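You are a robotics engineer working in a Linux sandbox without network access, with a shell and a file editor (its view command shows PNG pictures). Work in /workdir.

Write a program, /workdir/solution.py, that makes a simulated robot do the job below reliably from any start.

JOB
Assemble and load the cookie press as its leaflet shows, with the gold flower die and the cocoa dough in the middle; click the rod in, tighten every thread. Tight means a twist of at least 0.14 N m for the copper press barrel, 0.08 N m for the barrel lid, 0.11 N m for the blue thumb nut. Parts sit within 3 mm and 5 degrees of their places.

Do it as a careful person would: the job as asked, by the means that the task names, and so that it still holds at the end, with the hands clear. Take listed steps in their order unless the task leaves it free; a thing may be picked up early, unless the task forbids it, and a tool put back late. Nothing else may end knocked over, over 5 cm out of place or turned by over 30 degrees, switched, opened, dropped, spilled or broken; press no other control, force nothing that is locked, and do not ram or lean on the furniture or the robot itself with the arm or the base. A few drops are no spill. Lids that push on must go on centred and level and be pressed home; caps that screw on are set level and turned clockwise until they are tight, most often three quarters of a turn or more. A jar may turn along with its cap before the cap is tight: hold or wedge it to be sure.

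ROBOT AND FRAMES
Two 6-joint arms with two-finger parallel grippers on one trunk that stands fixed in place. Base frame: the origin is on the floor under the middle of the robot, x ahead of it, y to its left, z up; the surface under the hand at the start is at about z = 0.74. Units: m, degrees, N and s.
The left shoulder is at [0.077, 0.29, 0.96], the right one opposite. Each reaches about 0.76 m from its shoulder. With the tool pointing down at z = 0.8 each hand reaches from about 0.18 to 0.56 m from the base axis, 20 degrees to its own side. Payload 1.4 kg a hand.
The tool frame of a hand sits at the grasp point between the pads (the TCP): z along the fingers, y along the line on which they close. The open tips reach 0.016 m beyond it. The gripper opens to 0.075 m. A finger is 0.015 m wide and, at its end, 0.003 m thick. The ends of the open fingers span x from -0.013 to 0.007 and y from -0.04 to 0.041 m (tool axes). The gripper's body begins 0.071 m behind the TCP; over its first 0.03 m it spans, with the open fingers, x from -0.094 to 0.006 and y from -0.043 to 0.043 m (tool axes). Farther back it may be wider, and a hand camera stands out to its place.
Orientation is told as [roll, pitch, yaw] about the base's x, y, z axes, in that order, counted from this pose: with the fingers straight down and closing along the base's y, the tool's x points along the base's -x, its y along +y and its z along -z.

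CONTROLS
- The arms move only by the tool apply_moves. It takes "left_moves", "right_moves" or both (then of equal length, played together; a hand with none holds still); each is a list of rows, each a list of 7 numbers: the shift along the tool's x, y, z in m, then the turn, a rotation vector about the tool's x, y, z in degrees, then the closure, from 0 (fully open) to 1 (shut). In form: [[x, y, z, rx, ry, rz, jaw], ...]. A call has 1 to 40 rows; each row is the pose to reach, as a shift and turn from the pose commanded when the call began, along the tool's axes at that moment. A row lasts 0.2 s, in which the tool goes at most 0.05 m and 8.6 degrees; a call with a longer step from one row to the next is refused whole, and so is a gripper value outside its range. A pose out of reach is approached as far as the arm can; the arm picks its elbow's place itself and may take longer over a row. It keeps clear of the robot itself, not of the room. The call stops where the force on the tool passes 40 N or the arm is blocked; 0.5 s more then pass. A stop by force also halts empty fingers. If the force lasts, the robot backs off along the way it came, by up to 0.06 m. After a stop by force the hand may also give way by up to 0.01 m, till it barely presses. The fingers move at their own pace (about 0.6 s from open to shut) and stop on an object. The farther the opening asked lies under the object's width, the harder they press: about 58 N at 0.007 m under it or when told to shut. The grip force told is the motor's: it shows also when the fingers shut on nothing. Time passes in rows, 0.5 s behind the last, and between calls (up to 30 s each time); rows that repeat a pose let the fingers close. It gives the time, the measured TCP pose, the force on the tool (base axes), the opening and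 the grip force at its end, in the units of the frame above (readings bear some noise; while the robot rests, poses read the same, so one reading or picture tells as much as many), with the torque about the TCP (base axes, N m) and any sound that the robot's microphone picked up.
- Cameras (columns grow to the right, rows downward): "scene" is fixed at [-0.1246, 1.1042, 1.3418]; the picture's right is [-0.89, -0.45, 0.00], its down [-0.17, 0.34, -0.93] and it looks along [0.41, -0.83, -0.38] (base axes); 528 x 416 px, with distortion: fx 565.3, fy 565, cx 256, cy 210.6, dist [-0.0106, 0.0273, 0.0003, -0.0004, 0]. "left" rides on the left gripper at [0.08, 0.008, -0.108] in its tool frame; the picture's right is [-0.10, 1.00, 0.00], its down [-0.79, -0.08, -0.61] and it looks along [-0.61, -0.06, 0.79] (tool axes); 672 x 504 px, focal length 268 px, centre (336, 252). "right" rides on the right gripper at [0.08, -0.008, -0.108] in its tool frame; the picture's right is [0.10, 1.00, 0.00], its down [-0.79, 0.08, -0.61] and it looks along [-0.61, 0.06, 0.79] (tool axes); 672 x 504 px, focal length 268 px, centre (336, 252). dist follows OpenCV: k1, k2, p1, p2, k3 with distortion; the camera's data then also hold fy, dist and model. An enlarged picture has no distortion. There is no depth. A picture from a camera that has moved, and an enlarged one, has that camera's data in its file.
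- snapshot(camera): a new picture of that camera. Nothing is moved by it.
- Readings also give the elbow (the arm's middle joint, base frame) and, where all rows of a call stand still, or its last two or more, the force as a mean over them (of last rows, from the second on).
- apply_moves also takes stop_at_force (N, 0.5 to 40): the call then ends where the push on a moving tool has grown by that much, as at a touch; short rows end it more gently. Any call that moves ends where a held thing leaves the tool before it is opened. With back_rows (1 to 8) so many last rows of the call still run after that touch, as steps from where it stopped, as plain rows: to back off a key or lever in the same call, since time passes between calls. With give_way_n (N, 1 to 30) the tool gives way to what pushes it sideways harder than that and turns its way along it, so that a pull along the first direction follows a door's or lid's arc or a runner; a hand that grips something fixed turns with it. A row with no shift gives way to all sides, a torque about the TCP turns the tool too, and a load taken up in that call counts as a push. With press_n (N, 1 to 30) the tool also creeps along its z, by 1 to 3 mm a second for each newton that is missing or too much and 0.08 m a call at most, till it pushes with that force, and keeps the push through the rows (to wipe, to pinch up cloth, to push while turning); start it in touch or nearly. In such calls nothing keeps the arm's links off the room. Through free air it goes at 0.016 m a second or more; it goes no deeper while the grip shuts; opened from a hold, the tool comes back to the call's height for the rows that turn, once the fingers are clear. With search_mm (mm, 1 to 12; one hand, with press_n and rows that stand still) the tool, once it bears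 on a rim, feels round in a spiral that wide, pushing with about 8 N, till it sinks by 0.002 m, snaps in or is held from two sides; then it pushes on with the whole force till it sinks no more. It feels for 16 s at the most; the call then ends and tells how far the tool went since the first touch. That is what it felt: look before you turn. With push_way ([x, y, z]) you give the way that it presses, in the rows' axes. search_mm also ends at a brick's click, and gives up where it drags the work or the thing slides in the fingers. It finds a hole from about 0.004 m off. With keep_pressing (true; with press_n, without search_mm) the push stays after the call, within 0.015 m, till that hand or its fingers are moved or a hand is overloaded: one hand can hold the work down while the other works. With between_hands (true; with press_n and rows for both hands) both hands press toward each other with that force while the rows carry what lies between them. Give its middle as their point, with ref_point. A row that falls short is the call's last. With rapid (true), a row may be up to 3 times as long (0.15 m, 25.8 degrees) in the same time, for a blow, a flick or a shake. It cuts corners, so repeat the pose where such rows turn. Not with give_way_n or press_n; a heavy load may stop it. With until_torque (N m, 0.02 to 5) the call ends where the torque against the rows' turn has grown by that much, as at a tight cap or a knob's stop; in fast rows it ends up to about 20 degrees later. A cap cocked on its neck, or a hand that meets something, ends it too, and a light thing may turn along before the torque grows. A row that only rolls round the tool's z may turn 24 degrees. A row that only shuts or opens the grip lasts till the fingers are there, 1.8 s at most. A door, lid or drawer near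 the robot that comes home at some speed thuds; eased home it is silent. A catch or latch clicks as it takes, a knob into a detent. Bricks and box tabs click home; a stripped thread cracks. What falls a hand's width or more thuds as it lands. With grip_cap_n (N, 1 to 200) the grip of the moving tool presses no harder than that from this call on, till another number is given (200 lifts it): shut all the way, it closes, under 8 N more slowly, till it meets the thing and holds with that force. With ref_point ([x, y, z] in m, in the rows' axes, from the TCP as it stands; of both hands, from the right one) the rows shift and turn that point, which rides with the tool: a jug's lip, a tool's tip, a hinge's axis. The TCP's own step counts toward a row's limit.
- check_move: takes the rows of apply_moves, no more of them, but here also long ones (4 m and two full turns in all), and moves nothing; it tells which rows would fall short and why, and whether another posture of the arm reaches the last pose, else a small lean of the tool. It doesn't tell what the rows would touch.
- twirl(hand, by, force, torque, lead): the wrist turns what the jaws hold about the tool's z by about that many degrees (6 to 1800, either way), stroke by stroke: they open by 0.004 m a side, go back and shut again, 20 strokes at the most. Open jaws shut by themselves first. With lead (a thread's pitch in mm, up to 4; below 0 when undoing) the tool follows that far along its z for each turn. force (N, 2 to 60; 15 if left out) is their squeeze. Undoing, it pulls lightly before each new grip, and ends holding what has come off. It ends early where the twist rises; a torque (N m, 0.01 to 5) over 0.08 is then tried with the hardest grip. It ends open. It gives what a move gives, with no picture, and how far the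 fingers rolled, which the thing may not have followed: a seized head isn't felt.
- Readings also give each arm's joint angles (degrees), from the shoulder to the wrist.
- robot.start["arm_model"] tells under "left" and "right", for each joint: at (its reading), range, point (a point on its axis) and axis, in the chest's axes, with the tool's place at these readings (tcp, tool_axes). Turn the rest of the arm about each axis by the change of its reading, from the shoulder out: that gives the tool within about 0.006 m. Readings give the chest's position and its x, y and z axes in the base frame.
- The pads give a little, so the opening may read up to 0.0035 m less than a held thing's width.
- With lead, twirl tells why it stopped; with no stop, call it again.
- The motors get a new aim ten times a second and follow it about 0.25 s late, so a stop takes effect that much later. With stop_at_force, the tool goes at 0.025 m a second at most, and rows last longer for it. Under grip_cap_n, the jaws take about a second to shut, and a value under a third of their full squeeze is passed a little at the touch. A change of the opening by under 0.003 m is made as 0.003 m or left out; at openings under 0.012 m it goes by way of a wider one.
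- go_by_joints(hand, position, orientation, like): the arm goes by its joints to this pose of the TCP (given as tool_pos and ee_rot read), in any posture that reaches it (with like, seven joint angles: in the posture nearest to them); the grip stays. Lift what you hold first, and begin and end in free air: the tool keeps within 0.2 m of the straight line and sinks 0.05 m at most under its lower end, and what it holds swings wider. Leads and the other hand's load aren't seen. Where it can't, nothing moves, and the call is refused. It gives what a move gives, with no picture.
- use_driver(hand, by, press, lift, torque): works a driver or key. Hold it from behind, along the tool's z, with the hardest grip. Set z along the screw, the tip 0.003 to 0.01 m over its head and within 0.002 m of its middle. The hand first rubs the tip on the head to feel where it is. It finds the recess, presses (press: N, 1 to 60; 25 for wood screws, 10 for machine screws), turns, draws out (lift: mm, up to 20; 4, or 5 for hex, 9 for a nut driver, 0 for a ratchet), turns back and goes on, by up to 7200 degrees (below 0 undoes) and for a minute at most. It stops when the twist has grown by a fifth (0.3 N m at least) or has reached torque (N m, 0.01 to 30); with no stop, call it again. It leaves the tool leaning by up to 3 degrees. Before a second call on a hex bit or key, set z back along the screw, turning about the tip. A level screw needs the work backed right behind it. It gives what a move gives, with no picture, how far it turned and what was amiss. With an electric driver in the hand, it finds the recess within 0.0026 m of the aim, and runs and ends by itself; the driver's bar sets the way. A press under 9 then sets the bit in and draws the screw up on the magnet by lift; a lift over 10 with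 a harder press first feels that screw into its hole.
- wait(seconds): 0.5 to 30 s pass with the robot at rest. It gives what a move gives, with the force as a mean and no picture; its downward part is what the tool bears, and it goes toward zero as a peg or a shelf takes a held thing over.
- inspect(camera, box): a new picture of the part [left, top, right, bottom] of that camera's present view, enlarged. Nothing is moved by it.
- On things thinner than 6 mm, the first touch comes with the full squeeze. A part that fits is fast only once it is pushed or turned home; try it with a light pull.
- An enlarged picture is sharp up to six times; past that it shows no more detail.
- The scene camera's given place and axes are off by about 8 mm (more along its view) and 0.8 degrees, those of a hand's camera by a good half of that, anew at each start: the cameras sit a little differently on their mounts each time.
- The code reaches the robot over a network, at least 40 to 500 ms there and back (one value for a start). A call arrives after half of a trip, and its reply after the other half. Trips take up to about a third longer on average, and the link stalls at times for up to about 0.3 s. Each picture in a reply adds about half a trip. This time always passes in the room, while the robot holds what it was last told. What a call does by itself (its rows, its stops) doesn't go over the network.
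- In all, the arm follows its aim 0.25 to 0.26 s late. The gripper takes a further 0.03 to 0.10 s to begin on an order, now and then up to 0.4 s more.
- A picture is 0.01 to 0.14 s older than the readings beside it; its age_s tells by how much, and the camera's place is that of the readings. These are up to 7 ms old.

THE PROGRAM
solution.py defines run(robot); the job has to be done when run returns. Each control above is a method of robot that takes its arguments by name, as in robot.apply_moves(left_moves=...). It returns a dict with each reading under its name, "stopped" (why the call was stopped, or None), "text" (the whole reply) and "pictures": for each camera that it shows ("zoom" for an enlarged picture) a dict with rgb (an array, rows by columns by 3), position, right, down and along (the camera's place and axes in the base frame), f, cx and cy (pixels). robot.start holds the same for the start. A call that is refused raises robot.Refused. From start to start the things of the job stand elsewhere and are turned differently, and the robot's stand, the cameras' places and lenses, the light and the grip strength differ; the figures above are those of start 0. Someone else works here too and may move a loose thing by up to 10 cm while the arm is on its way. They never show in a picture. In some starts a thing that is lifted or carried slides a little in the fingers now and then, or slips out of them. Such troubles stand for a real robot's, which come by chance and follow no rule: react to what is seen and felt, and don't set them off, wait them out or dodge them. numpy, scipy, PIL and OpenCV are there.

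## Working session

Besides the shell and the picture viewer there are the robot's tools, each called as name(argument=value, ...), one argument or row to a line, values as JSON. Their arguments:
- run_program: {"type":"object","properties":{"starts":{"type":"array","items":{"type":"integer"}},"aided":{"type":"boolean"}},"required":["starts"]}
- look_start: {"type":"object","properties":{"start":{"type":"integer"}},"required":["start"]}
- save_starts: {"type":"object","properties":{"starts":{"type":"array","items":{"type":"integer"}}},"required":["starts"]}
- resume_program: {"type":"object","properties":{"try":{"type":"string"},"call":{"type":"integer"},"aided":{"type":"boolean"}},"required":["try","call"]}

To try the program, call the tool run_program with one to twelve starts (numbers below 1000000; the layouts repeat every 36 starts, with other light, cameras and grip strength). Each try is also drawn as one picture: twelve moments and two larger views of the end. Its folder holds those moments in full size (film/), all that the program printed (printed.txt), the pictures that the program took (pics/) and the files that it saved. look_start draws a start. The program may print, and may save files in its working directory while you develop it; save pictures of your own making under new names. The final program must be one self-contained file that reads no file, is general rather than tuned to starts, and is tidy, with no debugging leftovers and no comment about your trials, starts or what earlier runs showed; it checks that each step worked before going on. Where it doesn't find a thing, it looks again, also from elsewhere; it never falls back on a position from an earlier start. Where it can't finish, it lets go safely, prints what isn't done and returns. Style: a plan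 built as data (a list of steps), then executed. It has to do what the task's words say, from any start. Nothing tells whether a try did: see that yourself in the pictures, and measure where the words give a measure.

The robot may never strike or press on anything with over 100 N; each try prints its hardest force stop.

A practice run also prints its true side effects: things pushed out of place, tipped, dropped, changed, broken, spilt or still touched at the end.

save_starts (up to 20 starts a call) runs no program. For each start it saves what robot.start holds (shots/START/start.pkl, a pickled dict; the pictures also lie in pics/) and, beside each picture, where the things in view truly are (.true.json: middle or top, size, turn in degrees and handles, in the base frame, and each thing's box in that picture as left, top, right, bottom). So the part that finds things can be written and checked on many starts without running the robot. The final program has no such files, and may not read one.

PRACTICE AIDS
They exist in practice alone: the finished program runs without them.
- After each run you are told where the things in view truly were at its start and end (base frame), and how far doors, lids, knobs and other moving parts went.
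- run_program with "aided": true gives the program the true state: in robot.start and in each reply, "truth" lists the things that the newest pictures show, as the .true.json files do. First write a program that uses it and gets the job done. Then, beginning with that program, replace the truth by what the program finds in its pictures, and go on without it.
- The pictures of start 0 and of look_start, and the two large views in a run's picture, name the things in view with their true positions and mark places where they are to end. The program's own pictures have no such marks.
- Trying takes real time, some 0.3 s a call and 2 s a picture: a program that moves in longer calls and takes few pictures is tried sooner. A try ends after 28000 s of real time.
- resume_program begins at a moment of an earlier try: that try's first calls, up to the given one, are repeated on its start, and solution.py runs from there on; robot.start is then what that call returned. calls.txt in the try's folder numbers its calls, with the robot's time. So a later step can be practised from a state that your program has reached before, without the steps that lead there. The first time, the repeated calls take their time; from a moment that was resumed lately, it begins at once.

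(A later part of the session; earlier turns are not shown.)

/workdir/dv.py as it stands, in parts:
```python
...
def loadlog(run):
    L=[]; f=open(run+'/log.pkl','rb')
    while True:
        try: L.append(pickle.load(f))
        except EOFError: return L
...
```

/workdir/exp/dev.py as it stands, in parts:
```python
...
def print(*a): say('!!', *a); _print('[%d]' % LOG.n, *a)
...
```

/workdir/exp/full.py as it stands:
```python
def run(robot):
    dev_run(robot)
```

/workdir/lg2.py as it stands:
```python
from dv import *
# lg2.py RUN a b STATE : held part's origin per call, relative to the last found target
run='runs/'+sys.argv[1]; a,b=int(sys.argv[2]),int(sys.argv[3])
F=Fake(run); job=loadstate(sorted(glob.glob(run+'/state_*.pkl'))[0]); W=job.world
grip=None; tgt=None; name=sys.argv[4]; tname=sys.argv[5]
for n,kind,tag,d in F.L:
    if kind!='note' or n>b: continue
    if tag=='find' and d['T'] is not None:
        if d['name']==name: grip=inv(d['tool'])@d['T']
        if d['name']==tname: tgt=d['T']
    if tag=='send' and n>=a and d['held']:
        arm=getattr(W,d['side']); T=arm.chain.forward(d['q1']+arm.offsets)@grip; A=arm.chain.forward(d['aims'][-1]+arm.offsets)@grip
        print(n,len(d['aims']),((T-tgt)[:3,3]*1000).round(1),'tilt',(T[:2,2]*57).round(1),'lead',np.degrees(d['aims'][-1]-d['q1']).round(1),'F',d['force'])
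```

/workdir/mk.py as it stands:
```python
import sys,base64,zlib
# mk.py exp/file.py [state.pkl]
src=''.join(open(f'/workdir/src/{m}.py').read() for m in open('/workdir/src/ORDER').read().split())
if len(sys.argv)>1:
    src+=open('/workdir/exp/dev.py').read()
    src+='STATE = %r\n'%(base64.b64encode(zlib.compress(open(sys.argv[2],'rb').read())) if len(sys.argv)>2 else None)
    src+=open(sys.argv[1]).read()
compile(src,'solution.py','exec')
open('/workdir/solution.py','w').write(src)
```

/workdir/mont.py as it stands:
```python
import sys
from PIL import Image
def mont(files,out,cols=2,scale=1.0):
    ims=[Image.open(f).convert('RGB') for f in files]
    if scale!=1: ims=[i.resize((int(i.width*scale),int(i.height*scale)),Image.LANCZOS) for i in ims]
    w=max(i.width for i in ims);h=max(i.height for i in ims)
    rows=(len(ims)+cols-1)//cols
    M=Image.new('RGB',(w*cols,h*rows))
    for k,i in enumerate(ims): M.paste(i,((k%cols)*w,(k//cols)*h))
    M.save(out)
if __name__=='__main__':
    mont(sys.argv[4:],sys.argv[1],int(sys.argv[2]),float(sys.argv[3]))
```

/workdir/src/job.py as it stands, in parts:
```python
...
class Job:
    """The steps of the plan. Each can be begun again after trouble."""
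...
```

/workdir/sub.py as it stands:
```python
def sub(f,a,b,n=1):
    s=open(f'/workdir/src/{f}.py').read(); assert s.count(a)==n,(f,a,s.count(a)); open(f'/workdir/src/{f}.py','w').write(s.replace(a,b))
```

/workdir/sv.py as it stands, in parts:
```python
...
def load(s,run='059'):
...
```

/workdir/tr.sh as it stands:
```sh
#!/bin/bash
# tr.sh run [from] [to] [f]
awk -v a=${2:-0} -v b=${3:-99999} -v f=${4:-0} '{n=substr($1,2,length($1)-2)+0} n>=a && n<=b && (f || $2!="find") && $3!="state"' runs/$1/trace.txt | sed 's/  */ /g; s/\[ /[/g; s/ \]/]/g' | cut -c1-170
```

```bash
cd /workdir && python3 lg2.py 070_start10 474 487 lid rod; ./tr.sh 070_start10 298 326 1 | cut -c1-130; ./tr.sh 070_start7 50 85 1 | cut -c1-130; python3 - <<'E'
from dv import *
for run,a,b,nm in (('070_start10',298,326,'honey'),('070_start7',50,85,'foot')):
    for n,name,kw,r in loadlog('runs/'+run):
        if name=='note' and kw=='find' and a<=n<=b and r['name']==nm and r['T'] is not None: print(n,(r['guess'][:3,3]*1000).round(),(r['T'][:3,3]*1000).round(),round(r['support'],2))
E
```

```text
474 1 [-0.1  0.5 82.5] tilt [0.  0.3] lead [ 0.1  0.4  0.1 -0.4 -0.1  0. ] F [-2.4 -1.  -1.2]
475 3 [-0.8 -0.  79.1] tilt [-0.1  0.1] lead [ 0.3 -0.7  0.4 -0.4  0.5  0.5] F [1.8 0.3 1.4]
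476 3 [-1.1  0.5 75.8] tilt [ 0.1 -0. ] lead [ 0.1  0.4  0.5 -0.5  0.3  0.1] F [-0.1  0.   1.4]
477 3 [-1.7 -0.8 71.4] tilt [0.4 0. ] lead [ 0.1  0.2  0.4 -0.5 -0.1 -0.2] F [0.9 0.3 0.5]
478 3 [-1.3  0.5 70.7] tilt [-0.2  0. ] lead [-0.1 -0.4  0.3 -0.4  0.4 -0. ] F [1.9 0.4 0.4]
479 4 [-0.9 -0.6 66.4] tilt [-0.  -0.1] lead [ 0.1  0.5  0.3 -0.3  0.  -0.2] F [-0.6 -0.3  1. ]
480 3 [-1.9 -0.1 63. ] tilt [0.3 0.1] lead [-0.1  0.4  0.3 -0.5 -0.1 -0.2] F [0.4 0.2 0.7]
481 3 [-1.6 -0.2 59.6] tilt [ 0.4 -0.1] lead [ 0.   0.2  0.4 -0.5  0.3  0. ] F [1.4 0.2 1. ]
482 3 [-1.3  0.4 58. ] tilt [ 0. -0.] lead [-0.1 -0.6  0.3 -0.4 -0.1  0.1] F [ 1.9 -0.6  0.7]
483 3 [-0.3 -0.6 55.9] tilt [-0.2 -0.1] lead [ 0.1  0.7  0.5 -0.4  0.  -0. ] F [-0.1  0.2  3.1]
484 4 [ 0.6 -0.1 55.8] tilt [-0.4  0.1] lead [-0.1  0.8  1.  -0.9 -0.  -0.3] F [0.1 0.1 5.7]
485 1 [-0.1 -0.2 55.9] tilt [-0.3  0.1] lead [ 0.1 -0.1 -0.  -0.1  0.1  0.1] F [-0.3  0.2  0.3]
486 7 [ -0.7  -0.6 102.1] tilt [-0.6  0. ] lead [-0.1 -0.3 -1.   0.7  0.   0. ] F [ 0.5 -0.3 -1.5]
487 6 [ 41.7  -0.4 104. ] tilt [-0.1 -0. ] lead [-0.1  0.3  0.1 -0.6  0.1 -0.3] F [-2.8  0.2 -0.8]
[298] find cocoa sup 0.88 seen 109 shift [-1.62 0.33 1.53] turn [-0.02 -0.14 0.]
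[298] in_place cocoa True [-1.59 0.32 50.94] tilt 0.2
[298] == step 7 insert honey
[300] find honey sup 0.08 seen 157 shift [2.03 -2.05 0.97] turn [-0. 0. 0.]
[301] find honey sup 0.11 seen 154 shift [7.83 14.18 -1.6] turn [-0.01 0.01 0.]
[301] !! insert honey: the honey is not where it was
[313] find honey sup 0.76 seen 155 shift [1.45 -4.08 0.2] turn [0.04 -0.05 -0.]
[317] find honey sup 0.78 seen 153 shift [0.13 -0.01 -0.12] turn [0.14 -0.07 -0.]
[325] find honey sup 0.87 seen 136 shift [-0.08 -0.14 0.5] turn [1.03 0.34 -0.03]
[325] take honey left cost 3.5 lean 10 w 38.2 f 3.3 grip err [1.63 -0.12 0.09] [-0.98 -1.15 0.72]
[50] == step 1 stand foot
[50] choose_site left [0.34 0.36 0.74] []
[52] find foot sup 0.03 seen 700 shift [-1.98 2.49 -0.22] turn [0.01 0.01 -0.]
[53] find foot sup 0.13 seen 673 shift [1.85 -29.31 1.33] turn [0.03 0.01 0.]
[53] !! stand foot: the foot is not where it was
[62] choose_site left [0.34 0.36 0.74] []
[66] find foot sup 0.83 seen 725 shift [0.14 -0.96 1.8] turn [-0.2 0.17 -0.]
[72] find foot sup 0.84 seen 693 shift [1.15 1.38 0.79] turn [-0.09 0.06 -0.]
[78] find foot sup 0.84 seen 667 shift [0.73 0.42 1.26] turn [-0.11 -0.14 -0.01]
[78] take foot left cost 4.3 lean 10 w 56.4 f 28.7 grip err [0.95 -0.09 -2.] [-0.43 -0.37 -0.17]
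[81] find foot sup 0.85 seen 667 shift [0.02 0.01 0.01] turn [-0.01 -0.08 0.]
300 [444. -64. 744.] [446. -66. 745.] 0.08
301 [444. -64. 744.] [452. -50. 742.] 0.11
310 [402. -39. 744.] [399. -38. 746.] 0.86
310 [402. -39. 744.] [399. -38. 744.] 0.97
310 [402. -39. 744.] [399. -37. 745.] 0.89
313 [399. -38. 744.] [401. -42. 744.] 0.76
317 [401. -42. 744.] [401. -42. 744.] 0.78
325 [400. -41. 769.] [400. -41. 769.] 0.87
50 [441.  -3. 740.] [444.   9. 719.] 0.72
50 [897. 459. 740.] [869. 431. 764.] 0.45
50 [444.  -3. 740.] [452.   3. 718.] 0.7
50 [318. -12. 740.] [325.  -8. 728.] 0.38
50 [432.   9. 740.] [436.  22. 726.] 0.73
50 [303.   3. 740.] [302.  46. 677.] 0.33
50 [435.   9. 740.] [442.  18. 725.] 0.75
50 [306.   3. 740.] [307.  26. 698.] 0.38
50 [441.  15. 740.] [448.  17. 728.] 0.76
50 [330.   3. 740.] [320.   5. 730.] 0.28
50 [315.   6. 740.] [319.   9. 729.] 0.33
50 [441.  18. 740.] [449.  22. 727.] 0.78
50 [432.  18. 740.] [445.  22. 723.] 0.76
50 [309.   6. 740.] [311.   7. 731.] 0.35
50 [441.  24. 740.] [447.  31. 732.] 0.76
50 [312.  18. 740.] [315.  16. 734.] 0.34
50 [438.  12. 740.] [455.  12. 718.] 0.76
50 [315.  -3. 740.] [326.   4. 710.] 0.34
50 [444.  15. 740.] [449.  15. 734.] 0.7
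50 [330.   3. 740.] [324.   4. 736.] 0.19
50 [447.   9. 740.] [453.  11. 730.] 0.73
50 [318.   0. 740.] [316.   4. 709.] 0.28
50 [315.  18. 740.] [288.  54. 701.] 0.43
50 [444.  15. 740.] [446.  21. 741.] 0.69
50 [465.  27. 740.] [466.  23. 738.] 0.78
50 [462.  69. 740.] [468.  72. 744.] 0.29
50 [462.  15. 740.] [464.  12. 739.] 0.79
50 [327.   9. 740.] [331.  -9. 718.] 0.47
50 [333.  18. 740.] [337.  20. 724.] 0.41
50 [810. -69. 740.] [805. -72. 749.] 0.35
50 [462.  24. 740.] [464.  19. 736.] 0.73
50 [330.  15. 740.] [336.  16. 724.] 0.36
50 [462.  18. 740.] [469.  15. 734.] 0.82
50 [333.   6. 740.] [336.  12. 726.] 0.41
50 [459.  27. 740.] [464.  22. 734.] 0.72
50 [801. -60. 740.] [777. -50. 743.] 0.39
50 [459.  21. 740.] [466.  18. 732.] 0.81
50 [327.  12. 740.] [335.  14. 722.] 0.41
50 [456.  18. 740.] [464.  17. 736.] 0.78
50 [327.   6. 740.] [328.  11. 732.] 0.35
50 [462.  24. 740.] [463.  18. 733.] 0.75
50 [753. -51. 740.] [752. -54. 738.] 0.41
50 [459.  18. 740.] [460.  15. 741.] 0.74
50 [327.   6. 740.] [316.  -3. 702.] 0.34
50 [462.  42. 740.] [461.  26. 737.] 0.78
50 [462.   0. 740.] [461.  25. 736.] 0.78
50 [459.  27. 740.] [461.  27. 740.] 0.74
50 [459.  27. 740.] [462.  28. 740.] 0.73
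50 [459.  27. 740.] [463.  26. 739.] 0.71
50 [459.  27. 740.] [463.  28. 739.] 0.68
50 [459.  27. 740.] [461.  29. 738.] 0.74
50 [333.  18. 740.] [336.  16. 737.] 0.3
50 [333.  18. 740.] [339.  25. 739.] 0.35
50 [333.  18. 740.] [333.  16. 739.] 0.31
50 [333.  18. 740.] [328.  20. 739.] 0.4
50 [333.  18. 740.] [336.  15. 740.] 0.36
50 [756. -30. 740.] [753. -40. 740.] 0.4
50 [756. -30. 740.] [754. -32. 740.] 0.2
50 [756. -30. 740.] [754. -30. 740.] 0.26
50 [756. -30. 740.] [760. -34. 741.] 0.22
50 [756. -30. 740.] [761. -26. 741.] 0.31
50 [462.  28. 740.] [461.  27. 740.] 0.74
50 [462.  28. 740.] [462.  28. 740.] 0.73
50 [462.  28. 740.] [463.  26. 739.] 0.71
50 [462.  28. 740.] [463.  28. 738.] 0.69
50 [462.  28. 740.] [461.  29. 738.] 0.74
50 [462.  28. 740.] [462.  28. 739.] 0.68
50 [462.  28. 740.] [462.  27. 739.] 0.75
50 [462.  28. 740.] [463.  28. 738.] 0.72
50 [462.  28. 740.] [462.  28. 738.] 0.72
50 [462.  28. 740.] [462.  27. 738.] 0.77
50 [462.  28. 740.] [461.  29. 737.] 0.73
50 [462.  28. 740.] [462.  28. 739.] 0.72
50 [462.  28. 740.] [463.  28. 739.] 0.72
50 [462.  28. 740.] [463.  28. 737.] 0.72
50 [462.  28. 740.] [463.  26. 738.] 0.7
50 [462.  28. 740.] [462.  27. 738.] 0.79
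50 [462.  28. 740.] [461.  27. 737.] 0.77
50 [462.  28. 740.] [462.  29. 739.] 0.76
50 [462.  28. 740.] [461.  27. 741.] 0.75
52 [462.  27. 740.] [460.  29. 740.] 0.03
53 [462.  27. 740.] [464.  -3. 741.] 0.13
62 [486. -33. 740.] [489. -30. 741.] 0.72
62 [486. -33. 740.] [489. -30. 738.] 0.71
62 [486. -33. 740.] [490. -32. 737.] 0.71
62 [447. -15. 740.] [452. -22. 740.] 0.1
62 [447. -15. 740.] [452. -21. 740.] 0.13
62 [447. -15. 740.] [455. -22. 741.] 0.17
62 [447. -15. 740.] [451. -11. 741.] 0.08
66 [489. -30. 740.] [490. -31. 742.] 0.83
72 [489. -31. 741.] [490. -30. 742.] 0.84
78 [487. -27. 758.] [487. -27. 760.] 0.84
81 [338. 363. 772.] [338. 363. 772.] 0.85
```

```bash
cd /workdir
(python3 dry.py 0 5 10 15 > dry_a.out 2>&1 &) ; python3 dry.py 8 9 17 18 > dry_b.out 2>&1; sleep 5; cat dry_a.out dry_b.out | cut -c1-40,200-; python3 mk.py exp/full.py
```

```text
0 12s 858 1223 foo:L0/2 l@0.35,0.23 die:
5 17s 895 1314 foo:R20/7 foo:L0/2 l@0.31
10 14s 884 1294 bar:L2/6 foo:L27/6 l@0.3
15 13s 887 1274 foo:L20/4 l@0.31,0.17 di
8 13s 894 1333 lid:L0/6 foo:L0/2 l@0.36,
9 16s 921 1355 foo:L0/2 l@0.34,0.18 die:
17 12s 880 1285 foo:L10/4 l@0.31,0.35 di
18 13s 914 1385 nut:L0/7 foo:L27/6 l@0.4<170> 
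```

run_program(
  starts=[8,9,10,11,12,13,14,15],
)

```text
start 8: the program ran to its end; ended at 1367 s after 868 calls; force stops 0; side effects: none; picture: runs/071_start8/film.png
truly, at the start (base frame, m): cookie press foot middle [0.473, 0.13, 0.756], turned 169.0 degrees; flower die middle [0.461, 0.271, 0.763], turned -76.0 degrees; honey dough round middle [0.458, -0.05, 0.759], turned -101.0 degrees; cocoa dough round middle [0.404, -0.003, 0.759], turned -101.0 degrees; honey dough round middle [0.391, -0.073, 0.759], turned -101.0 degrees; press piston middle [0.354, 0.167, 0.753], turned 146.0 degrees; press handle middle [0.578, 0.109, 0.746], turned -42.0 degrees; copper press barrel middle [0.659, 0.335, 0.765], turned -100.0 degrees; piston rod middle [0.573, 0.015, 0.795], turned -85.0 degrees; barrel lid middle [0.382, 0.377, 0.751], turned 170.0 degrees; blue thumb nut middle [0.566, -0.151, 0.748], turned 143.0 degrees; star die middle [0.383, 0.252, 0.763], turned -76.0 degrees; dough plate middle [0.418, -0.042, 0.746], turned -101.0 degrees; die holder middle [0.461, 0.271, 0.75], turned -76.0 degrees; ribbon die middle [0.539, 0.29, 0.763], turned -76.0 degrees; rod holder middle [0.573, 0.015, 0.756], turned -85.0 degrees
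truly, at the end (base frame, m): cookie press foot middle [0.367, 0.332, 0.756], turned -91.0 degrees; flower die middle [0.366, 0.332, 0.76], turned -70.0 degrees; honey dough round middle [0.369, 0.331, 0.833], turned -60.0 degrees; press piston middle [0.368, 0.332, 0.861], turned 139.0 degrees; press handle middle [0.368, 0.332, 0.937], turned -2.0 degrees; copper press barrel middle [0.367, 0.332, 0.82], turned -64.0 degrees; piston rod middle [0.368, 0.332, 0.906], turned -92.0 degrees; barrel lid middle [0.367, 0.332, 0.876], turned 155.0 degrees; blue thumb nut middle [0.368, 0.332, 0.952], turned -17.0 degrees; star die middle [0.383, 0.252, 0.763], turned -76.0 degrees; die holder middle [0.461, 0.271, 0.75], turned -76.0 degrees; ribbon die middle [0.539, 0.29, 0.763], turned -76.0 degrees; sugar bee middle [0.595, 0.51, 0.764], turned 0.0 degrees; sugar flower middle [0.595, 0.555, 0.762], turned 0.0 degrees; sugar bee middle [0.595, 0.6, 0.764], turned 0.0 degrees; sugar flower middle [0.595, 0.645, 0.762], turned 0.0 degrees
[330] insert honey: the honey is not where it was
[868] done t 1367 real 2285

start 9: the program ran to its end; ended at 1235 s after 901 calls; force stops 0; side effects: none; picture: runs/071_start9/film.png
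truly, at the start (base frame, m): cookie press foot middle [0.368, 0.166, 0.756], turned -114.0 degrees; flower die middle [0.462, 0.36, 0.763], turned -58.0 degrees; honey dough round middle [0.415, -0.07, 0.759], turned -77.0 degrees; cocoa dough round middle [0.347, -0.048, 0.759], turned -77.0 degrees; honey dough round middle [0.363, -0.118, 0.759], turned -77.0 degrees; press piston middle [0.63, 0.109, 0.753], turned -19.0 degrees; press handle middle [0.563, -0.132, 0.746], turned 37.0 degrees; copper press barrel middle [0.583, 0.207, 0.765], turned 150.0 degrees; piston rod middle [0.591, -0.027, 0.795], turned -69.0 degrees; barrel lid middle [0.538, 0.08, 0.751], turned -115.0 degrees; blue thumb nut middle [0.3, 0.26, 0.748], turned -131.0 degrees; dough plate middle [0.375, -0.079, 0.746], turned -77.0 degrees; star die middle [0.394, 0.317, 0.763], turned -58.0 degrees; die holder middle [0.462, 0.36, 0.75], turned -58.0 degrees; ribbon die middle [0.529, 0.403, 0.763], turned -58.0 degrees; rod holder middle [0.591, -0.027, 0.756], turned -69.0 degrees
truly, at the end (base frame, m): cookie press foot middle [0.338, 0.181, 0.756], turned -117.0 degrees; flower die middle [0.338, 0.18, 0.76], turned -95.0 degrees; press piston middle [0.338, 0.18, 0.861], turned -25.0 degrees; press handle middle [0.338, 0.18, 0.937], turned -49.0 degrees; copper press barrel middle [0.338, 0.181, 0.82], turned 91.0 degrees; piston rod middle [0.338, 0.18, 0.906], turned -48.0 degrees; barrel lid middle [0.338, 0.181, 0.876], turned -108.0 degrees; blue thumb nut middle [0.338, 0.18, 0.952], turned -140.0 degrees; star die middle [0.394, 0.317, 0.763], turned -58.0 degrees; die holder middle [0.462, 0.36, 0.75], turned -58.0 degrees; ribbon die middle [0.529, 0.403,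 0.763], turned -58.0 degrees; dough plate middle [0.375, -0.079, 0.746], turned -77.0 degrees; pick holder middle [0.545, 0.645, 0.752], turned -90.0 degrees; honey-topped comb cake middle [0.63, 0.586, 0.756], turned -90.0 degrees
[132] insert barrel: the left arm was stopped: stopped in row 7 (left hand): the held thing left the tool; the commanded pose is now the measured one
[901] done t 1235 real 2070

start 10: the program ran to its end; ended at 1326 s after 956 calls; force stops 0; side effects: none; picture: runs/071_start10/film.png
truly, at the start (base frame, m): cookie press foot middle [0.572, 0.155, 0.756], turned 82.0 degrees; flower die middle [0.491, 0.308, 0.763], turned -88.0 degrees; honey dough round middle [0.431, -0.045, 0.759], turned -95.0 degrees; cocoa dough round middle [0.373, -0.004, 0.759], turned -95.0 degrees; honey dough round middle [0.367, -0.075, 0.759], turned -95.0 degrees; press piston middle [0.322, 0.168, 0.753], turned -61.0 degrees; press handle middle [0.54, -0.103, 0.746], turned 147.0 degrees; copper press barrel middle [0.291, 0.332, 0.765], turned -100.0 degrees; piston rod middle [0.565, -0.013, 0.795], turned -95.0 degrees; barrel lid middle [0.411, 0.15, 0.751], turned -38.0 degrees; blue thumb nut middle [0.268, 0.029, 0.748], turned -115.0 degrees; dough plate middle [0.39, -0.041, 0.746], turned -95.0 degrees; star die middle [0.411, 0.305, 0.763], turned -88.0 degrees; rod holder middle [0.565, -0.013, 0.756], turned -95.0 degrees; die holder middle [0.491, 0.308, 0.75], turned -88.0 degrees; ribbon die middle [0.571, 0.311, 0.763], turned -88.0 degrees
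truly, at the end (base frame, m): cookie press foot middle [0.315, 0.313, 0.756], turned 95.0 degrees; flower die middle [0.315, 0.313, 0.76], turned -110.0 degrees; press piston middle [0.315, 0.314, 0.861], turned -59.0 degrees; press handle middle [0.315, 0.314, 0.938], turned 8.0 degrees; copper press barrel middle [0.315, 0.313, 0.82], turned -76.0 degrees; piston rod middle [0.315, 0.314, 0.906], turned -82.0 degrees; barrel lid middle [0.315, 0.313, 0.876], turned -9.0 degrees; blue thumb nut middle [0.315, 0.313, 0.952], turned -81.0 degrees; star die middle [0.411, 0.305, 0.763], turned -88.0 degrees; die holder middle [0.491, 0.308, 0.75], turned -88.0 degrees; ribbon die middle [0.571, 0.311, 0.763], turned -88.0 degrees; sugar flower middle [0.545, 0.605, 0.762], turned 0.0 degrees; sugar bee middle [0.545, 0.65, 0.764], turned 0.0 degrees; dough plate middle [0.39, -0.041, 0.746], turned -95.0 degrees
[956] done t 1326 real 2575

start 11: the program ran to its end; ended at 2120 s after 1208 calls; force stops 0; side effects: cp handle on the floor; cp dough3 broken; picture: runs/071_start11/film.png
truly, at the start (base frame, m): cookie press foot middle [0.304, 0.153, 0.756], turned -156.0 degrees; flower die middle [0.49, 0.291, 0.763], turned -88.0 degrees; honey dough round middle [0.424, -0.103, 0.759], turned -92.0 degrees; cocoa dough round middle [0.363, -0.065, 0.759], turned -92.0 degrees; honey dough round middle [0.361, -0.136, 0.759], turned -92.0 degrees; press piston middle [0.405, 0.209, 0.753], turned 45.0 degrees; press handle middle [0.569, -0.205, 0.746], turned 160.0 degrees; copper press barrel middle [0.59, 0.002, 0.765], turned -46.0 degrees; piston rod middle [0.528, -0.114, 0.795], turned -80.0 degrees; barrel lid middle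 [0.568, 0.127, 0.751], turned 45.0 degrees; blue thumb nut middle [0.443, 0.057, 0.748], turned -53.0 degrees; dough plate middle [0.383, -0.102, 0.746], turned -92.0 degrees; rod holder middle [0.528, -0.114, 0.756], turned -80.0 degrees; star die middle [0.41, 0.288, 0.763], turned -88.0 degrees; die holder middle [0.49, 0.291, 0.75], turned -88.0 degrees; ribbon die middle [0.57, 0.294, 0.763], turned -88.0 degrees
truly, at the end (base frame, m): cookie press foot middle [0.324, 0.161, 0.756], turned -156.0 degrees; honey dough round middle [-10.7, 1.65, -59.985], turned -63.0 degrees; press handle middle [-0.452, 0.284, 0.01], turned 150.0 degrees; copper press barrel middle [0.324, 0.161, 0.82], turned 56.0 degrees; piston rod middle [0.324, 0.161, 0.88], turned -38.0 degrees; barrel lid middle [0.324, 0.161, 0.876], turned 36.0 degrees; blue thumb nut middle [0.443, 0.057, 0.748], turned -53.0 degrees; star die middle [0.41, 0.288, 0.763], turned -88.0 degrees; die holder middle [0.49, 0.291, 0.75], turned -88.0 degrees; ribbon die middle [0.57, 0.294, 0.763], turned -88.0 degrees; dough plate middle [0.383, -0.102, 0.746], turned -92.0 degrees; pick holder middle [0.545, 0.595, 0.752], turned -90.0 degrees; rod holder middle [0.524, -0.116, 0.756], turned -80.0 degrees; honey-topped comb cake middle [0.63, 0.536, 0.756], turned -90.0 degrees
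[581] insert lid: the lid does not go in
[882] insert handle: the handle is not in its place
[947] insert handle: the handle is not where it was
[1012] insert handle: the handle is not where it was
[1077] insert handle: the handle is not where it was
[1142] insert handle: the handle is not where it was
[1207] insert handle: the handle is not where it was
[1208] Not done from insert handle

start 12: the program ran to its end; ended at 1207 s after 824 calls; force stops 0; side effects: none; picture: runs/071_start12/film.png
truly, at the start (base frame, m): cookie press foot middle [0.453, 0.105, 0.756], turned 10.0 degrees; flower die middle [0.471, 0.326, 0.763], turned -89.0 degrees; honey dough round middle [0.442, -0.085, 0.759], turned -90.0 degrees; cocoa dough round middle [0.381, -0.05, 0.759], turned -90.0 degrees; honey dough round middle [0.381, -0.121, 0.759], turned -90.0 degrees; press piston middle [0.478, 0.211, 0.753], turned 72.0 degrees; press handle middle [0.349, 0.063, 0.746], turned -128.0 degrees; copper press barrel middle [0.661, 0.308, 0.765], turned 62.0 degrees; piston rod middle [0.555, 0.026, 0.795], turned -78.0 degrees; barrel lid middle [0.523, 0.415, 0.751], turned 19.0 degrees; blue thumb nut middle [0.626, 0.094, 0.748], turned 4.0 degrees; dough plate middle [0.401, -0.085, 0.746], turned -90.0 degrees; star die middle [0.391, 0.324, 0.763], turned -89.0 degrees; rod holder middle [0.555, 0.026, 0.756], turned -78.0 degrees; die holder middle [0.471, 0.326, 0.75], turned -89.0 degrees; ribbon die middle [0.551, 0.328, 0.763], turned -89.0 degrees
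truly, at the end (base frame, m): cookie press foot middle [0.362, 0.235, 0.756], turned 5.0 degrees; flower die middle [0.361, 0.235, 0.76], turned -127.0 degrees; honey dough round middle [0.361, 0.236, 0.833], turned -67.0 degrees; press piston middle [0.363, 0.235, 0.861], turned 3.0 degrees; press handle middle [0.362, 0.235, 0.937], turned -3.0 degrees; copper press barrel middle [0.362, 0.235, 0.82], turned -106.0 degrees; piston rod middle [0.363, 0.235, 0.906], turned -93.0 degrees; barrel lid middle [0.362, 0.235, 0.876], turned -14.0 degrees; blue thumb nut middle [0.363, 0.235, 0.952], turned 5.0 degrees; star die middle [0.391, 0.324, 0.763], turned -89.0 degrees; die holder middle [0.471, 0.326, 0.75], turned -89.0 degrees; ribbon die middle [0.551, 0.328, 0.763], turned -89.0 degrees; sugar bee middle [0.595, 0.51, 0.764], turned 0.0 degrees; sugar flower middle [0.595, 0.555, 0.762], turned 0.0 degrees; dough plate middle [0.401, -0.085, 0.746], turned -90.0 degrees; sugar bee middle [0.595, 0.6, 0.764], turned 0.0 degrees
[824] done t 1207 real 2138

start 13: the program ran to its end; ended at 997 s after 612 calls; force stops 0; side effects: none; picture: runs/071_start13/film.png
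truly, at the start (base frame, m): cookie press foot middle [0.417, 0.039, 0.756], turned -88.0 degrees; flower die middle [0.383, 0.265, 0.763], turned -60.0 degrees; honey dough round middle [0.347, -0.103, 0.759], turned -87.0 degrees; cocoa dough round middle [0.284, -0.071, 0.759], turned -87.0 degrees; honey dough round middle [0.287, -0.142, 0.759], turned -87.0 degrees; press piston middle [0.494, 0.088, 0.753], turned 89.0 degrees; press handle middle [0.549, -0.131, 0.746], turned -114.0 degrees; copper press barrel middle [0.574, 0.094, 0.765], turned -48.0 degrees; piston rod middle [0.54, -0.024, 0.795], turned -111.0 degrees; barrel lid middle [0.339, 0.128, 0.751], turned -177.0 degrees; blue thumb nut middle [0.296, 0.022, 0.748], turned -128.0 degrees; star die middle [0.314, 0.225, 0.763], turned -60.0 degrees; dough plate middle [0.306, -0.105, 0.746], turned -87.0 degrees; die holder middle [0.383, 0.265, 0.75], turned -60.0 degrees; ribbon die middle [0.452, 0.305, 0.763], turned -60.0 degrees; rod holder middle [0.54, -0.024, 0.756], turned -111.0 degrees
truly, at the end (base frame, m): cookie press foot middle [0.344, 0.335, 0.756], turned -110.0 degrees; flower die middle [0.344, 0.335, 0.76], turned -80.0 degrees; cocoa dough round middle [0.344, 0.335, 0.804], turned -30.0 degrees; honey dough round middle [0.345, 0.334, 0.833], turned -45.0 degrees; press piston middle [0.344, 0.335, 0.861], turned 74.0 degrees; press handle middle [0.344, 0.335, 0.938], turned 28.0 degrees; copper press barrel middle [0.344, 0.335, 0.82], turned -71.0 degrees; piston rod middle [0.344, 0.335, 0.906], turned -62.0 degrees; barrel lid middle [0.344, 0.335, 0.876], turned -150.0 degrees; blue thumb nut middle [0.344, 0.335, 0.958], turned -68.0 degrees; star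 die middle [0.314, 0.225, 0.763], turned -60.0 degrees; ribbon die middle [0.452, 0.305, 0.763], turned -60.0 degrees; die holder middle [0.383, 0.265, 0.75], turned -60.0 degrees; sugar bee middle [0.495, 0.46, 0.764], turned 0.0 degrees; pick holder middle [0.495, 0.595, 0.752], turned -90.0 degrees; honey-topped comb cake middle [0.58, 0.536, 0.756], turned -90.0 degrees
[610] screw nut: the other hand cannot reach the rod
[611] screw nut: the other hand cannot reach the rod
[611] screw nut: the other hand cannot reach the rod
[611] screw nut: the other hand cannot reach the rod
[611] screw nut: the other hand cannot reach the rod
[611] screw nut: the other hand cannot reach the rod
[612] Not done from screw nut

start 14: the program ran to its end; ended at 1188 s after 528 calls; force stops 0; side effects: cp dough3 broken; picture: runs/071_start14/film.png
truly, at the start (base frame, m): cookie press foot middle [0.288, 0.029, 0.756], turned 7.0 degrees; flower die middle [0.406, 0.233, 0.763], turned -98.0 degrees; honey dough round middle [0.359, -0.205, 0.759], turned -96.0 degrees; cocoa dough round middle [0.301, -0.163, 0.759], turned -96.0 degrees; honey dough round middle [0.294, -0.234, 0.759], turned -96.0 degrees; press piston middle [0.236, 0.188, 0.753], turned 40.0 degrees; press handle middle [0.499, -0.176, 0.746], turned 154.0 degrees; copper press barrel middle [0.398, 0.015, 0.765], turned 82.0 degrees; piston rod middle [0.54, -0.081, 0.795], turned -63.0 degrees; barrel lid middle [0.505, 0.107, 0.751], turned 126.0 degrees; blue thumb nut middle [0.327, -0.046, 0.748], turned 175.0 degrees; dough plate middle [0.318, -0.2, 0.746], turned -96.0 degrees; star die middle [0.327, 0.244, 0.763], turned -98.0 degrees; die holder middle [0.406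, 0.233, 0.75], turned -98.0 degrees; rod holder middle [0.54, -0.081, 0.756], turned -63.0 degrees; ribbon die middle [0.485, 0.222, 0.763], turned -98.0 degrees
truly, at the end (base frame, m): cookie press foot middle [0.364, 0.32, 0.756], turned 95.0 degrees; honey dough round middle [-10.75, 1.6, -59.985], turned -96.0 degrees; press handle middle [0.499, -0.176, 0.746], turned 154.0 degrees; copper press barrel middle [0.364, 0.32, 0.82], turned 69.0 degrees; piston rod middle [0.54, -0.081, 0.795], turned -63.0 degrees; barrel lid middle [0.505, 0.107, 0.751], turned 126.0 degrees; blue thumb nut middle [0.327, -0.046, 0.748], turned 175.0 degrees; star die middle [0.327, 0.244, 0.763], turned -98.0 degrees; die holder middle [0.406, 0.233, 0.75], turned -98.0 degrees; dough plate middle [0.318, -0.2, 0.746], turned -96.0 degrees; sugar flower middle [0.495, 0.545, 0.762], turned 0.0 degrees; pick holder middle [0.495, 0.545, 0.752], turned -90.0 degrees; ribbon die middle [0.485, 0.222, 0.763], turned -98.0 degrees; sugar bee middle [0.495, 0.59, 0.764], turned 0.0 degrees; honey-topped comb cake middle [0.58, 0.486, 0.756], turned -90.0 degrees; chocolate-topped comb cake middle [0.58, 0.568, 0.756], turned -90.0 degrees
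[322] insert honey: the honey is not between the fingers
[353] insert honey: the honey is not where it was
[407] insert honey: the honey is not to be seen anywhere
[460] insert honey: the honey is not to be seen anywhere
[473] insert honey: the honey is not where it was
[527] insert honey: the honey is not to be seen anywhere
[528] Not done from insert honey

start 15: the program ran to its end; ended at 915 s after 632 calls; force stops 0; side effects: none; picture: runs/071_start15/film.png
truly, at the start (base frame, m): cookie press foot middle [0.521, 0.004, 0.756], turned 104.0 degrees; flower die middle [0.33, 0.26, 0.763], turned -92.0 degrees; honey dough round middle [0.353, -0.156, 0.759], turned -95.0 degrees; cocoa dough round middle [0.295, -0.115, 0.759], turned -95.0 degrees; honey dough round middle [0.288, -0.186, 0.759], turned -95.0 degrees; press piston middle [0.287, 0.086, 0.753], turned 141.0 degrees; press handle middle [0.522, -0.187, 0.746], turned 15.0 degrees; copper press barrel middle [0.418, 0.379, 0.765], turned 7.0 degrees; piston rod middle [0.493, -0.114, 0.795], turned -71.0 degrees; barrel lid middle [0.457, 0.122, 0.751], turned -111.0 degrees; blue thumb nut middle [0.298, 0.015, 0.748], turned -132.0 degrees; dough plate middle [0.312, -0.152, 0.746], turned -95.0 degrees; star die middle [0.25, 0.263, 0.763], turned -92.0 degrees; die holder middle [0.33, 0.26, 0.75], turned -92.0 degrees; ribbon die middle [0.41, 0.257, 0.763], turned -92.0 degrees; sugar bee middle [0.495, 0.46, 0.764], turned 0.0 degrees
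truly, at the end (base frame, m): cookie press foot middle [0.318, 0.169, 0.756], turned 133.0 degrees; flower die middle [0.319, 0.168, 0.76], turned -141.0 degrees; cocoa dough round middle [0.32, 0.168, 0.804], turned -66.0 degrees; honey dough round middle [0.319, 0.17, 0.833], turned -68.0 degrees; press piston middle [0.318, 0.168, 0.861], turned 174.0 degrees; press handle middle [0.318, 0.168, 0.938], turned -30.0 degrees; copper press barrel middle [0.318, 0.169, 0.82], turned 48.0 degrees; piston rod middle [0.318, 0.168, 0.906], turned -31.0 degrees; barrel lid middle [0.318, 0.169, 0.876], turned -94.0 degrees; blue thumb nut middle [0.318, 0.168, 0.958], turned -117.0 degrees; star die middle [0.25, 0.263, 0.763], turned -92.0 degrees; die holder middle [0.33, 0.26, 0.75], turned -92.0 degrees; ribbon die middle [0.41, 0.257, 0.763], turned -92.0 degrees; sugar bee middle [0.495, 0.46, 0.764], turned 0.0 degrees; sugar flower middle [0.495, 0.505, 0.762], turned 0.0 degrees; dough plate middle [0.312, -0.152, 0.746], turned -95.0 degrees
[531] insert handle: the handle is not where it was
[631] screw nut: the other hand cannot reach the rod
[631] screw nut: the other hand cannot reach the rod
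[631] screw nut: the other hand cannot reach the rod
[631] screw nut: the other hand cannot reach the rod
[631] screw nut: the other hand cannot reach the rod
[631] screw nut: the other hand cannot reach the rod
[632] Not done from screw nut
```

```bash
cd /workdir
./tr.sh 071_start11 300 600 | grep -v "^ \|^$" | cut -c1-140 | head -60; echo; ./tr.sh 071_start14 296 355 1 | grep -v "^ \|^$" | cut -c1-140
```

```text
[305] take piston left cost 1.7 lean 0 w 16.9 f 27.2 grip err [-0.45 0.11 0.34] [0.09 0.3 -0.09]
[324] lower from 141.4 to 120.4 reached 120.6 off [-0.27 -0.16] tilt 0.4 F [2.3 -0.9 0.]
[328] in_place piston True [-0.09 -0.2 108.14] tilt 0.1
[328] == step 9 insert rod
[339] take rod right cost 5.5 lean 27 w 8.9 f 54.5 grip err [-1.73 -0.12 -0.66] [0.02 0.9 -0.21]
[357] lower from 139.4 to 124.4 reached 126.0 off [1.46 0.76] tilt 0.2 F [-0.9 1.8 0.4]
[361] in_place rod True [-0.28 -1.02 120.87] tilt 0.6
[361] == step 10 click rod
[368] flick aim z 68.2
[371] flick aim z 65.8
[375] flick aim z 65.8
[379] flick aim z 63.9
[382] flick aim z 63.4
[385] flick aim z 61.4
[388] flick aim z 58.8
[392] flick aim z 57.9
[395] HEARD heard: snap, crash
[395] flick aim z 56.4
[396] == step 11 insert lid
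[405] take lid left cost 4.4 lean 20 w 56.1 f 26.4 grip err [-0.14 -0.05 -0.32] [0.38 0.04 0.13]
[427] lower from 204.6 to 126.6 reached 178.0 off [-0.65 1.72] tilt 1.3 F [-0.1 0.4 0.1]
[451] lower from 204.6 to 126.6 reached 178.1 off [-4.81 5.45] tilt 0.6 F [0.6 -0.9 1.4]
[477] lower from 204.4 to 126.4 reached 177.6 off [-3.82 4.42] tilt 0.9 F [-1.1 -0.5 1.2]
[501] lower from 204.6 to 126.6 reached 178.2 off [-4.67 3.89] tilt 0.5 F [1. -0.5 0.2]
[528] lower from 204.5 to 126.5 reached 178.4 off [0.3 1.51] tilt 1.8 F [-0.5 0. 0.6]
[552] lower from 204.6 to 126.6 reached 177.8 off [-4.95 4.1] tilt 0.2 F [-1.4 1. 0.6]
[577] lower from 204.6 to 126.6 reached 177.9 off [-4.25 2.71] tilt 0.7 F [-0.6 1. 1.5]
[581] !! insert lid: the lid does not go in
[589] lower from 6.0 to -9.0 reached 0.7 off [0.12 -1.06] tilt 0.2 F [-0.7 1. -1.1]

[301] lower from 141.5 to 124.5 reached 125.1 off [-0.52 -0.75] tilt 0.1 F [-0.3 0.1 -1.5]
[305] find foot sup 0.91 seen 269 shift [-1.13 -0.61 -0.12] turn [-0.08 -0. 0.]
[306] find cocoa sup 0.97 seen 110 shift [-1.9 0. 0.46] turn [-0.5 0.51 -0.]
[306] in_place cocoa True [-1.51 1.34 49.91] tilt 0.7
[306] == step 7 insert honey
[308] find honey sup 0.80 seen 158 shift [-1.19 -2.32 2.61] turn [0.06 0.02 -0.]
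[314] find honey sup 0.77 seen 155 shift [0.19 0.22 1.34] turn [-0.05 0.15 0.]
[321] HEARD heard: crash
[321] STOPPED stopped in row 1 (left hand): the held thing left the tool; the commanded pose is now the measured one
[322] !! insert honey: the honey is not between the fingers
[352] find honey sup 0.28 seen 122 shift [4.57 -6.29 -0.17] turn [-0.09 -0.02 0.]
[353] find honey sup 0.22 seen 114 shift [-14.41 2.11 0.64] turn [0.07 0.04 -0.]
[353] !! insert honey: the honey is not where it was
```

```bash
cd /workdir && cat sq.py; python3 sq.py 071_start14 305 325 left; python3 sq.py 071_start14 305 325 right | head -3
```

```text
from dv import *
L=loadlog('runs/'+sys.argv[1]); a,b=int(sys.argv[2]),int(sys.argv[3]); side=sys.argv[4]
print(' '.join('%d:%.1f/%.1f'%(n,r[side+'_width']*1000,r[side+'_grasp_force']) for n,name,kw,r in L if name not in('note','start') and a<=n<=b and side+'_width' in r))
307:54.4/0.1 309:54.4/0.0 310:54.4/0.0 311:54.4/0.1 312:54.4/0.0 313:54.4/0.0 315:54.4/0.0 316:44.8/0.0 317:39.6/0.1 318:44.8/0.1 319:38.4/0.0 320:44.8/0.0 321:35.2/0.0 322:55.2/0.0 323:55.2/0.1 324:55.2/0.1 325:75.2/0.0
307:64.4/0.0 309:64.4/0.0 310:64.4/0.1 311:64.4/0.1 312:64.4/0.0 313:64.4/0.0 315:64.4/0.1 316:64.4/0.1 317:64.4/0.0 318:64.4/0.0 319:64.4/0.1 320:64.4/0.1 321:64.4/0.1 322:64.4/0.0 323:64.4/0.0 324:64.4/0.0 325:64.4/0.1
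```

```bash
cd /workdir; ls v | head -50
```

```text
C.pkl
a.png
b.png
c.png
fr.npy
```

```bash
cd /workdir && cat > t48.py <<'E'
from dv import *
best=[]
for run in ['runs/071_start%d'%s for s in (8,9,10,12)]+sorted(glob.glob('runs/00[1-9]_*')):
    for f in glob.glob(run+'/pics/*.json'):
        d=json.load(open(f))
        if 'position' not in d or 'scene' in f: continue
        p=np.array(d['position']); a=np.array(d['along'])
        if a[0]>0.6 and p[0]>0.3: best.append((round(p[0],2),round(d['f']),f[:-5]))
print(len(best)); print(*sorted(best,key=lambda b:-b[1])[:12],sep='\n')
E
python3 t48.py; ls runs | head -20; ls *.png 2>/dev/null; ls runs/002_*/pics runs/001_*/pics | head -40
```

```text
97
(np.float64(0.33), 1606, 'runs/071_start8/pics/520_zoom')
(np.float64(0.38), 1606, 'runs/071_start8/pics/120_zoom')
(np.float64(0.3), 1606, 'runs/071_start8/pics/718_zoom')
(np.float64(0.3), 1606, 'runs/071_start8/pics/716_zoom')
(np.float64(0.35), 1606, 'runs/071_start8/pics/319_zoom')
(np.float64(0.51), 1606, 'runs/071_start9/pics/388_zoom')
(np.float64(0.35), 1606, 'runs/071_start12/pics/273_zoom')
(np.float64(0.51), 1606, 'runs/071_start12/pics/633_zoom')
(np.float64(0.51), 1606, 'runs/071_start12/pics/628_zoom')
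(np.float64(0.37), 1606, 'runs/004_start0/pics/006_zoom')
(np.float64(0.32), 1587, 'runs/006_start0/pics/115_zoom')
(np.float64(0.3), 1550, 'runs/071_start12/pics/473_zoom')
003_start0
004_start0
005_start0
005_start36
006_start0
007_start0
008_start0
009_start0
010_start0
011_start0
012_start0
013_start0
014_start0
015_start0
016_start0
017_start0
018_start0
019_start0
020_start0
021_start0ls: cannot access 'runs/002_*/pics': No such file or directory
ls: cannot access 'runs/001_*/pics': No such file or directory
```

```bash
cd /workdir && ls runs/004_start0/pics runs/005_start0/pics runs/003_start0/pics | grep png | tr '\n' ' '; python3 mont.py v/a.png 3 0.6 $(ls runs/004_start0/pics/0*[1-9]_*.png | head -9)
```

```text
000_left.png 000_right.png 000_scene.png 001_zoom.png 002_zoom.png 003_zoom.png 004_zoom.png 005_zoom.png 006_zoom.png 007_zoom.png 008_zoom.png 009_zoom.png 010_zoom.png 011_zoom.png 012_zoom.png 000_left.png 000_right.png 000_scene.png 005_left.png 006_zoom.png 000_left.png 000_right.png 000_scene.png 004_left.png 008_left.png 011_left.png 015_left.png 018_left.png 022_left.png 025_left.png 029_left.png 032_left.png 036_left.png 039_left.png 043_left.png 046_left.png 050_left.png 053_left.png 057_left.png 060_left.png 064_left.png 067_left.png 071_left.png 074_left.png 078_left.png 081_left.png 085_left.png 088_left.png 092_left.png 095_left.png 099_left.png 102_left.png 106_left.png 109_left.png 113_left.png 116_left.png 120_left.png 123_left.png 127_left.png 132_right.png 135_right.png 138_right.png 142_right.png 145_right.png 149_right.png 152_right.png 155_right.png 159_right.png 162_right.png 165_right.png 169_right.png 172_right.png 175_right.png 179_right.png 182_right.png 185_right.png 189_right.png 192_right.png 195_right.png 199_right.png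 202_right.png 205_right.png 209_right.png 212_right.png 215_right.png 219_right.png 222_right.png 225_right.png 228_right.png 232_right.png 235_right.png 238_right.png 241_right.png 245_right.png 248_right.png 
```

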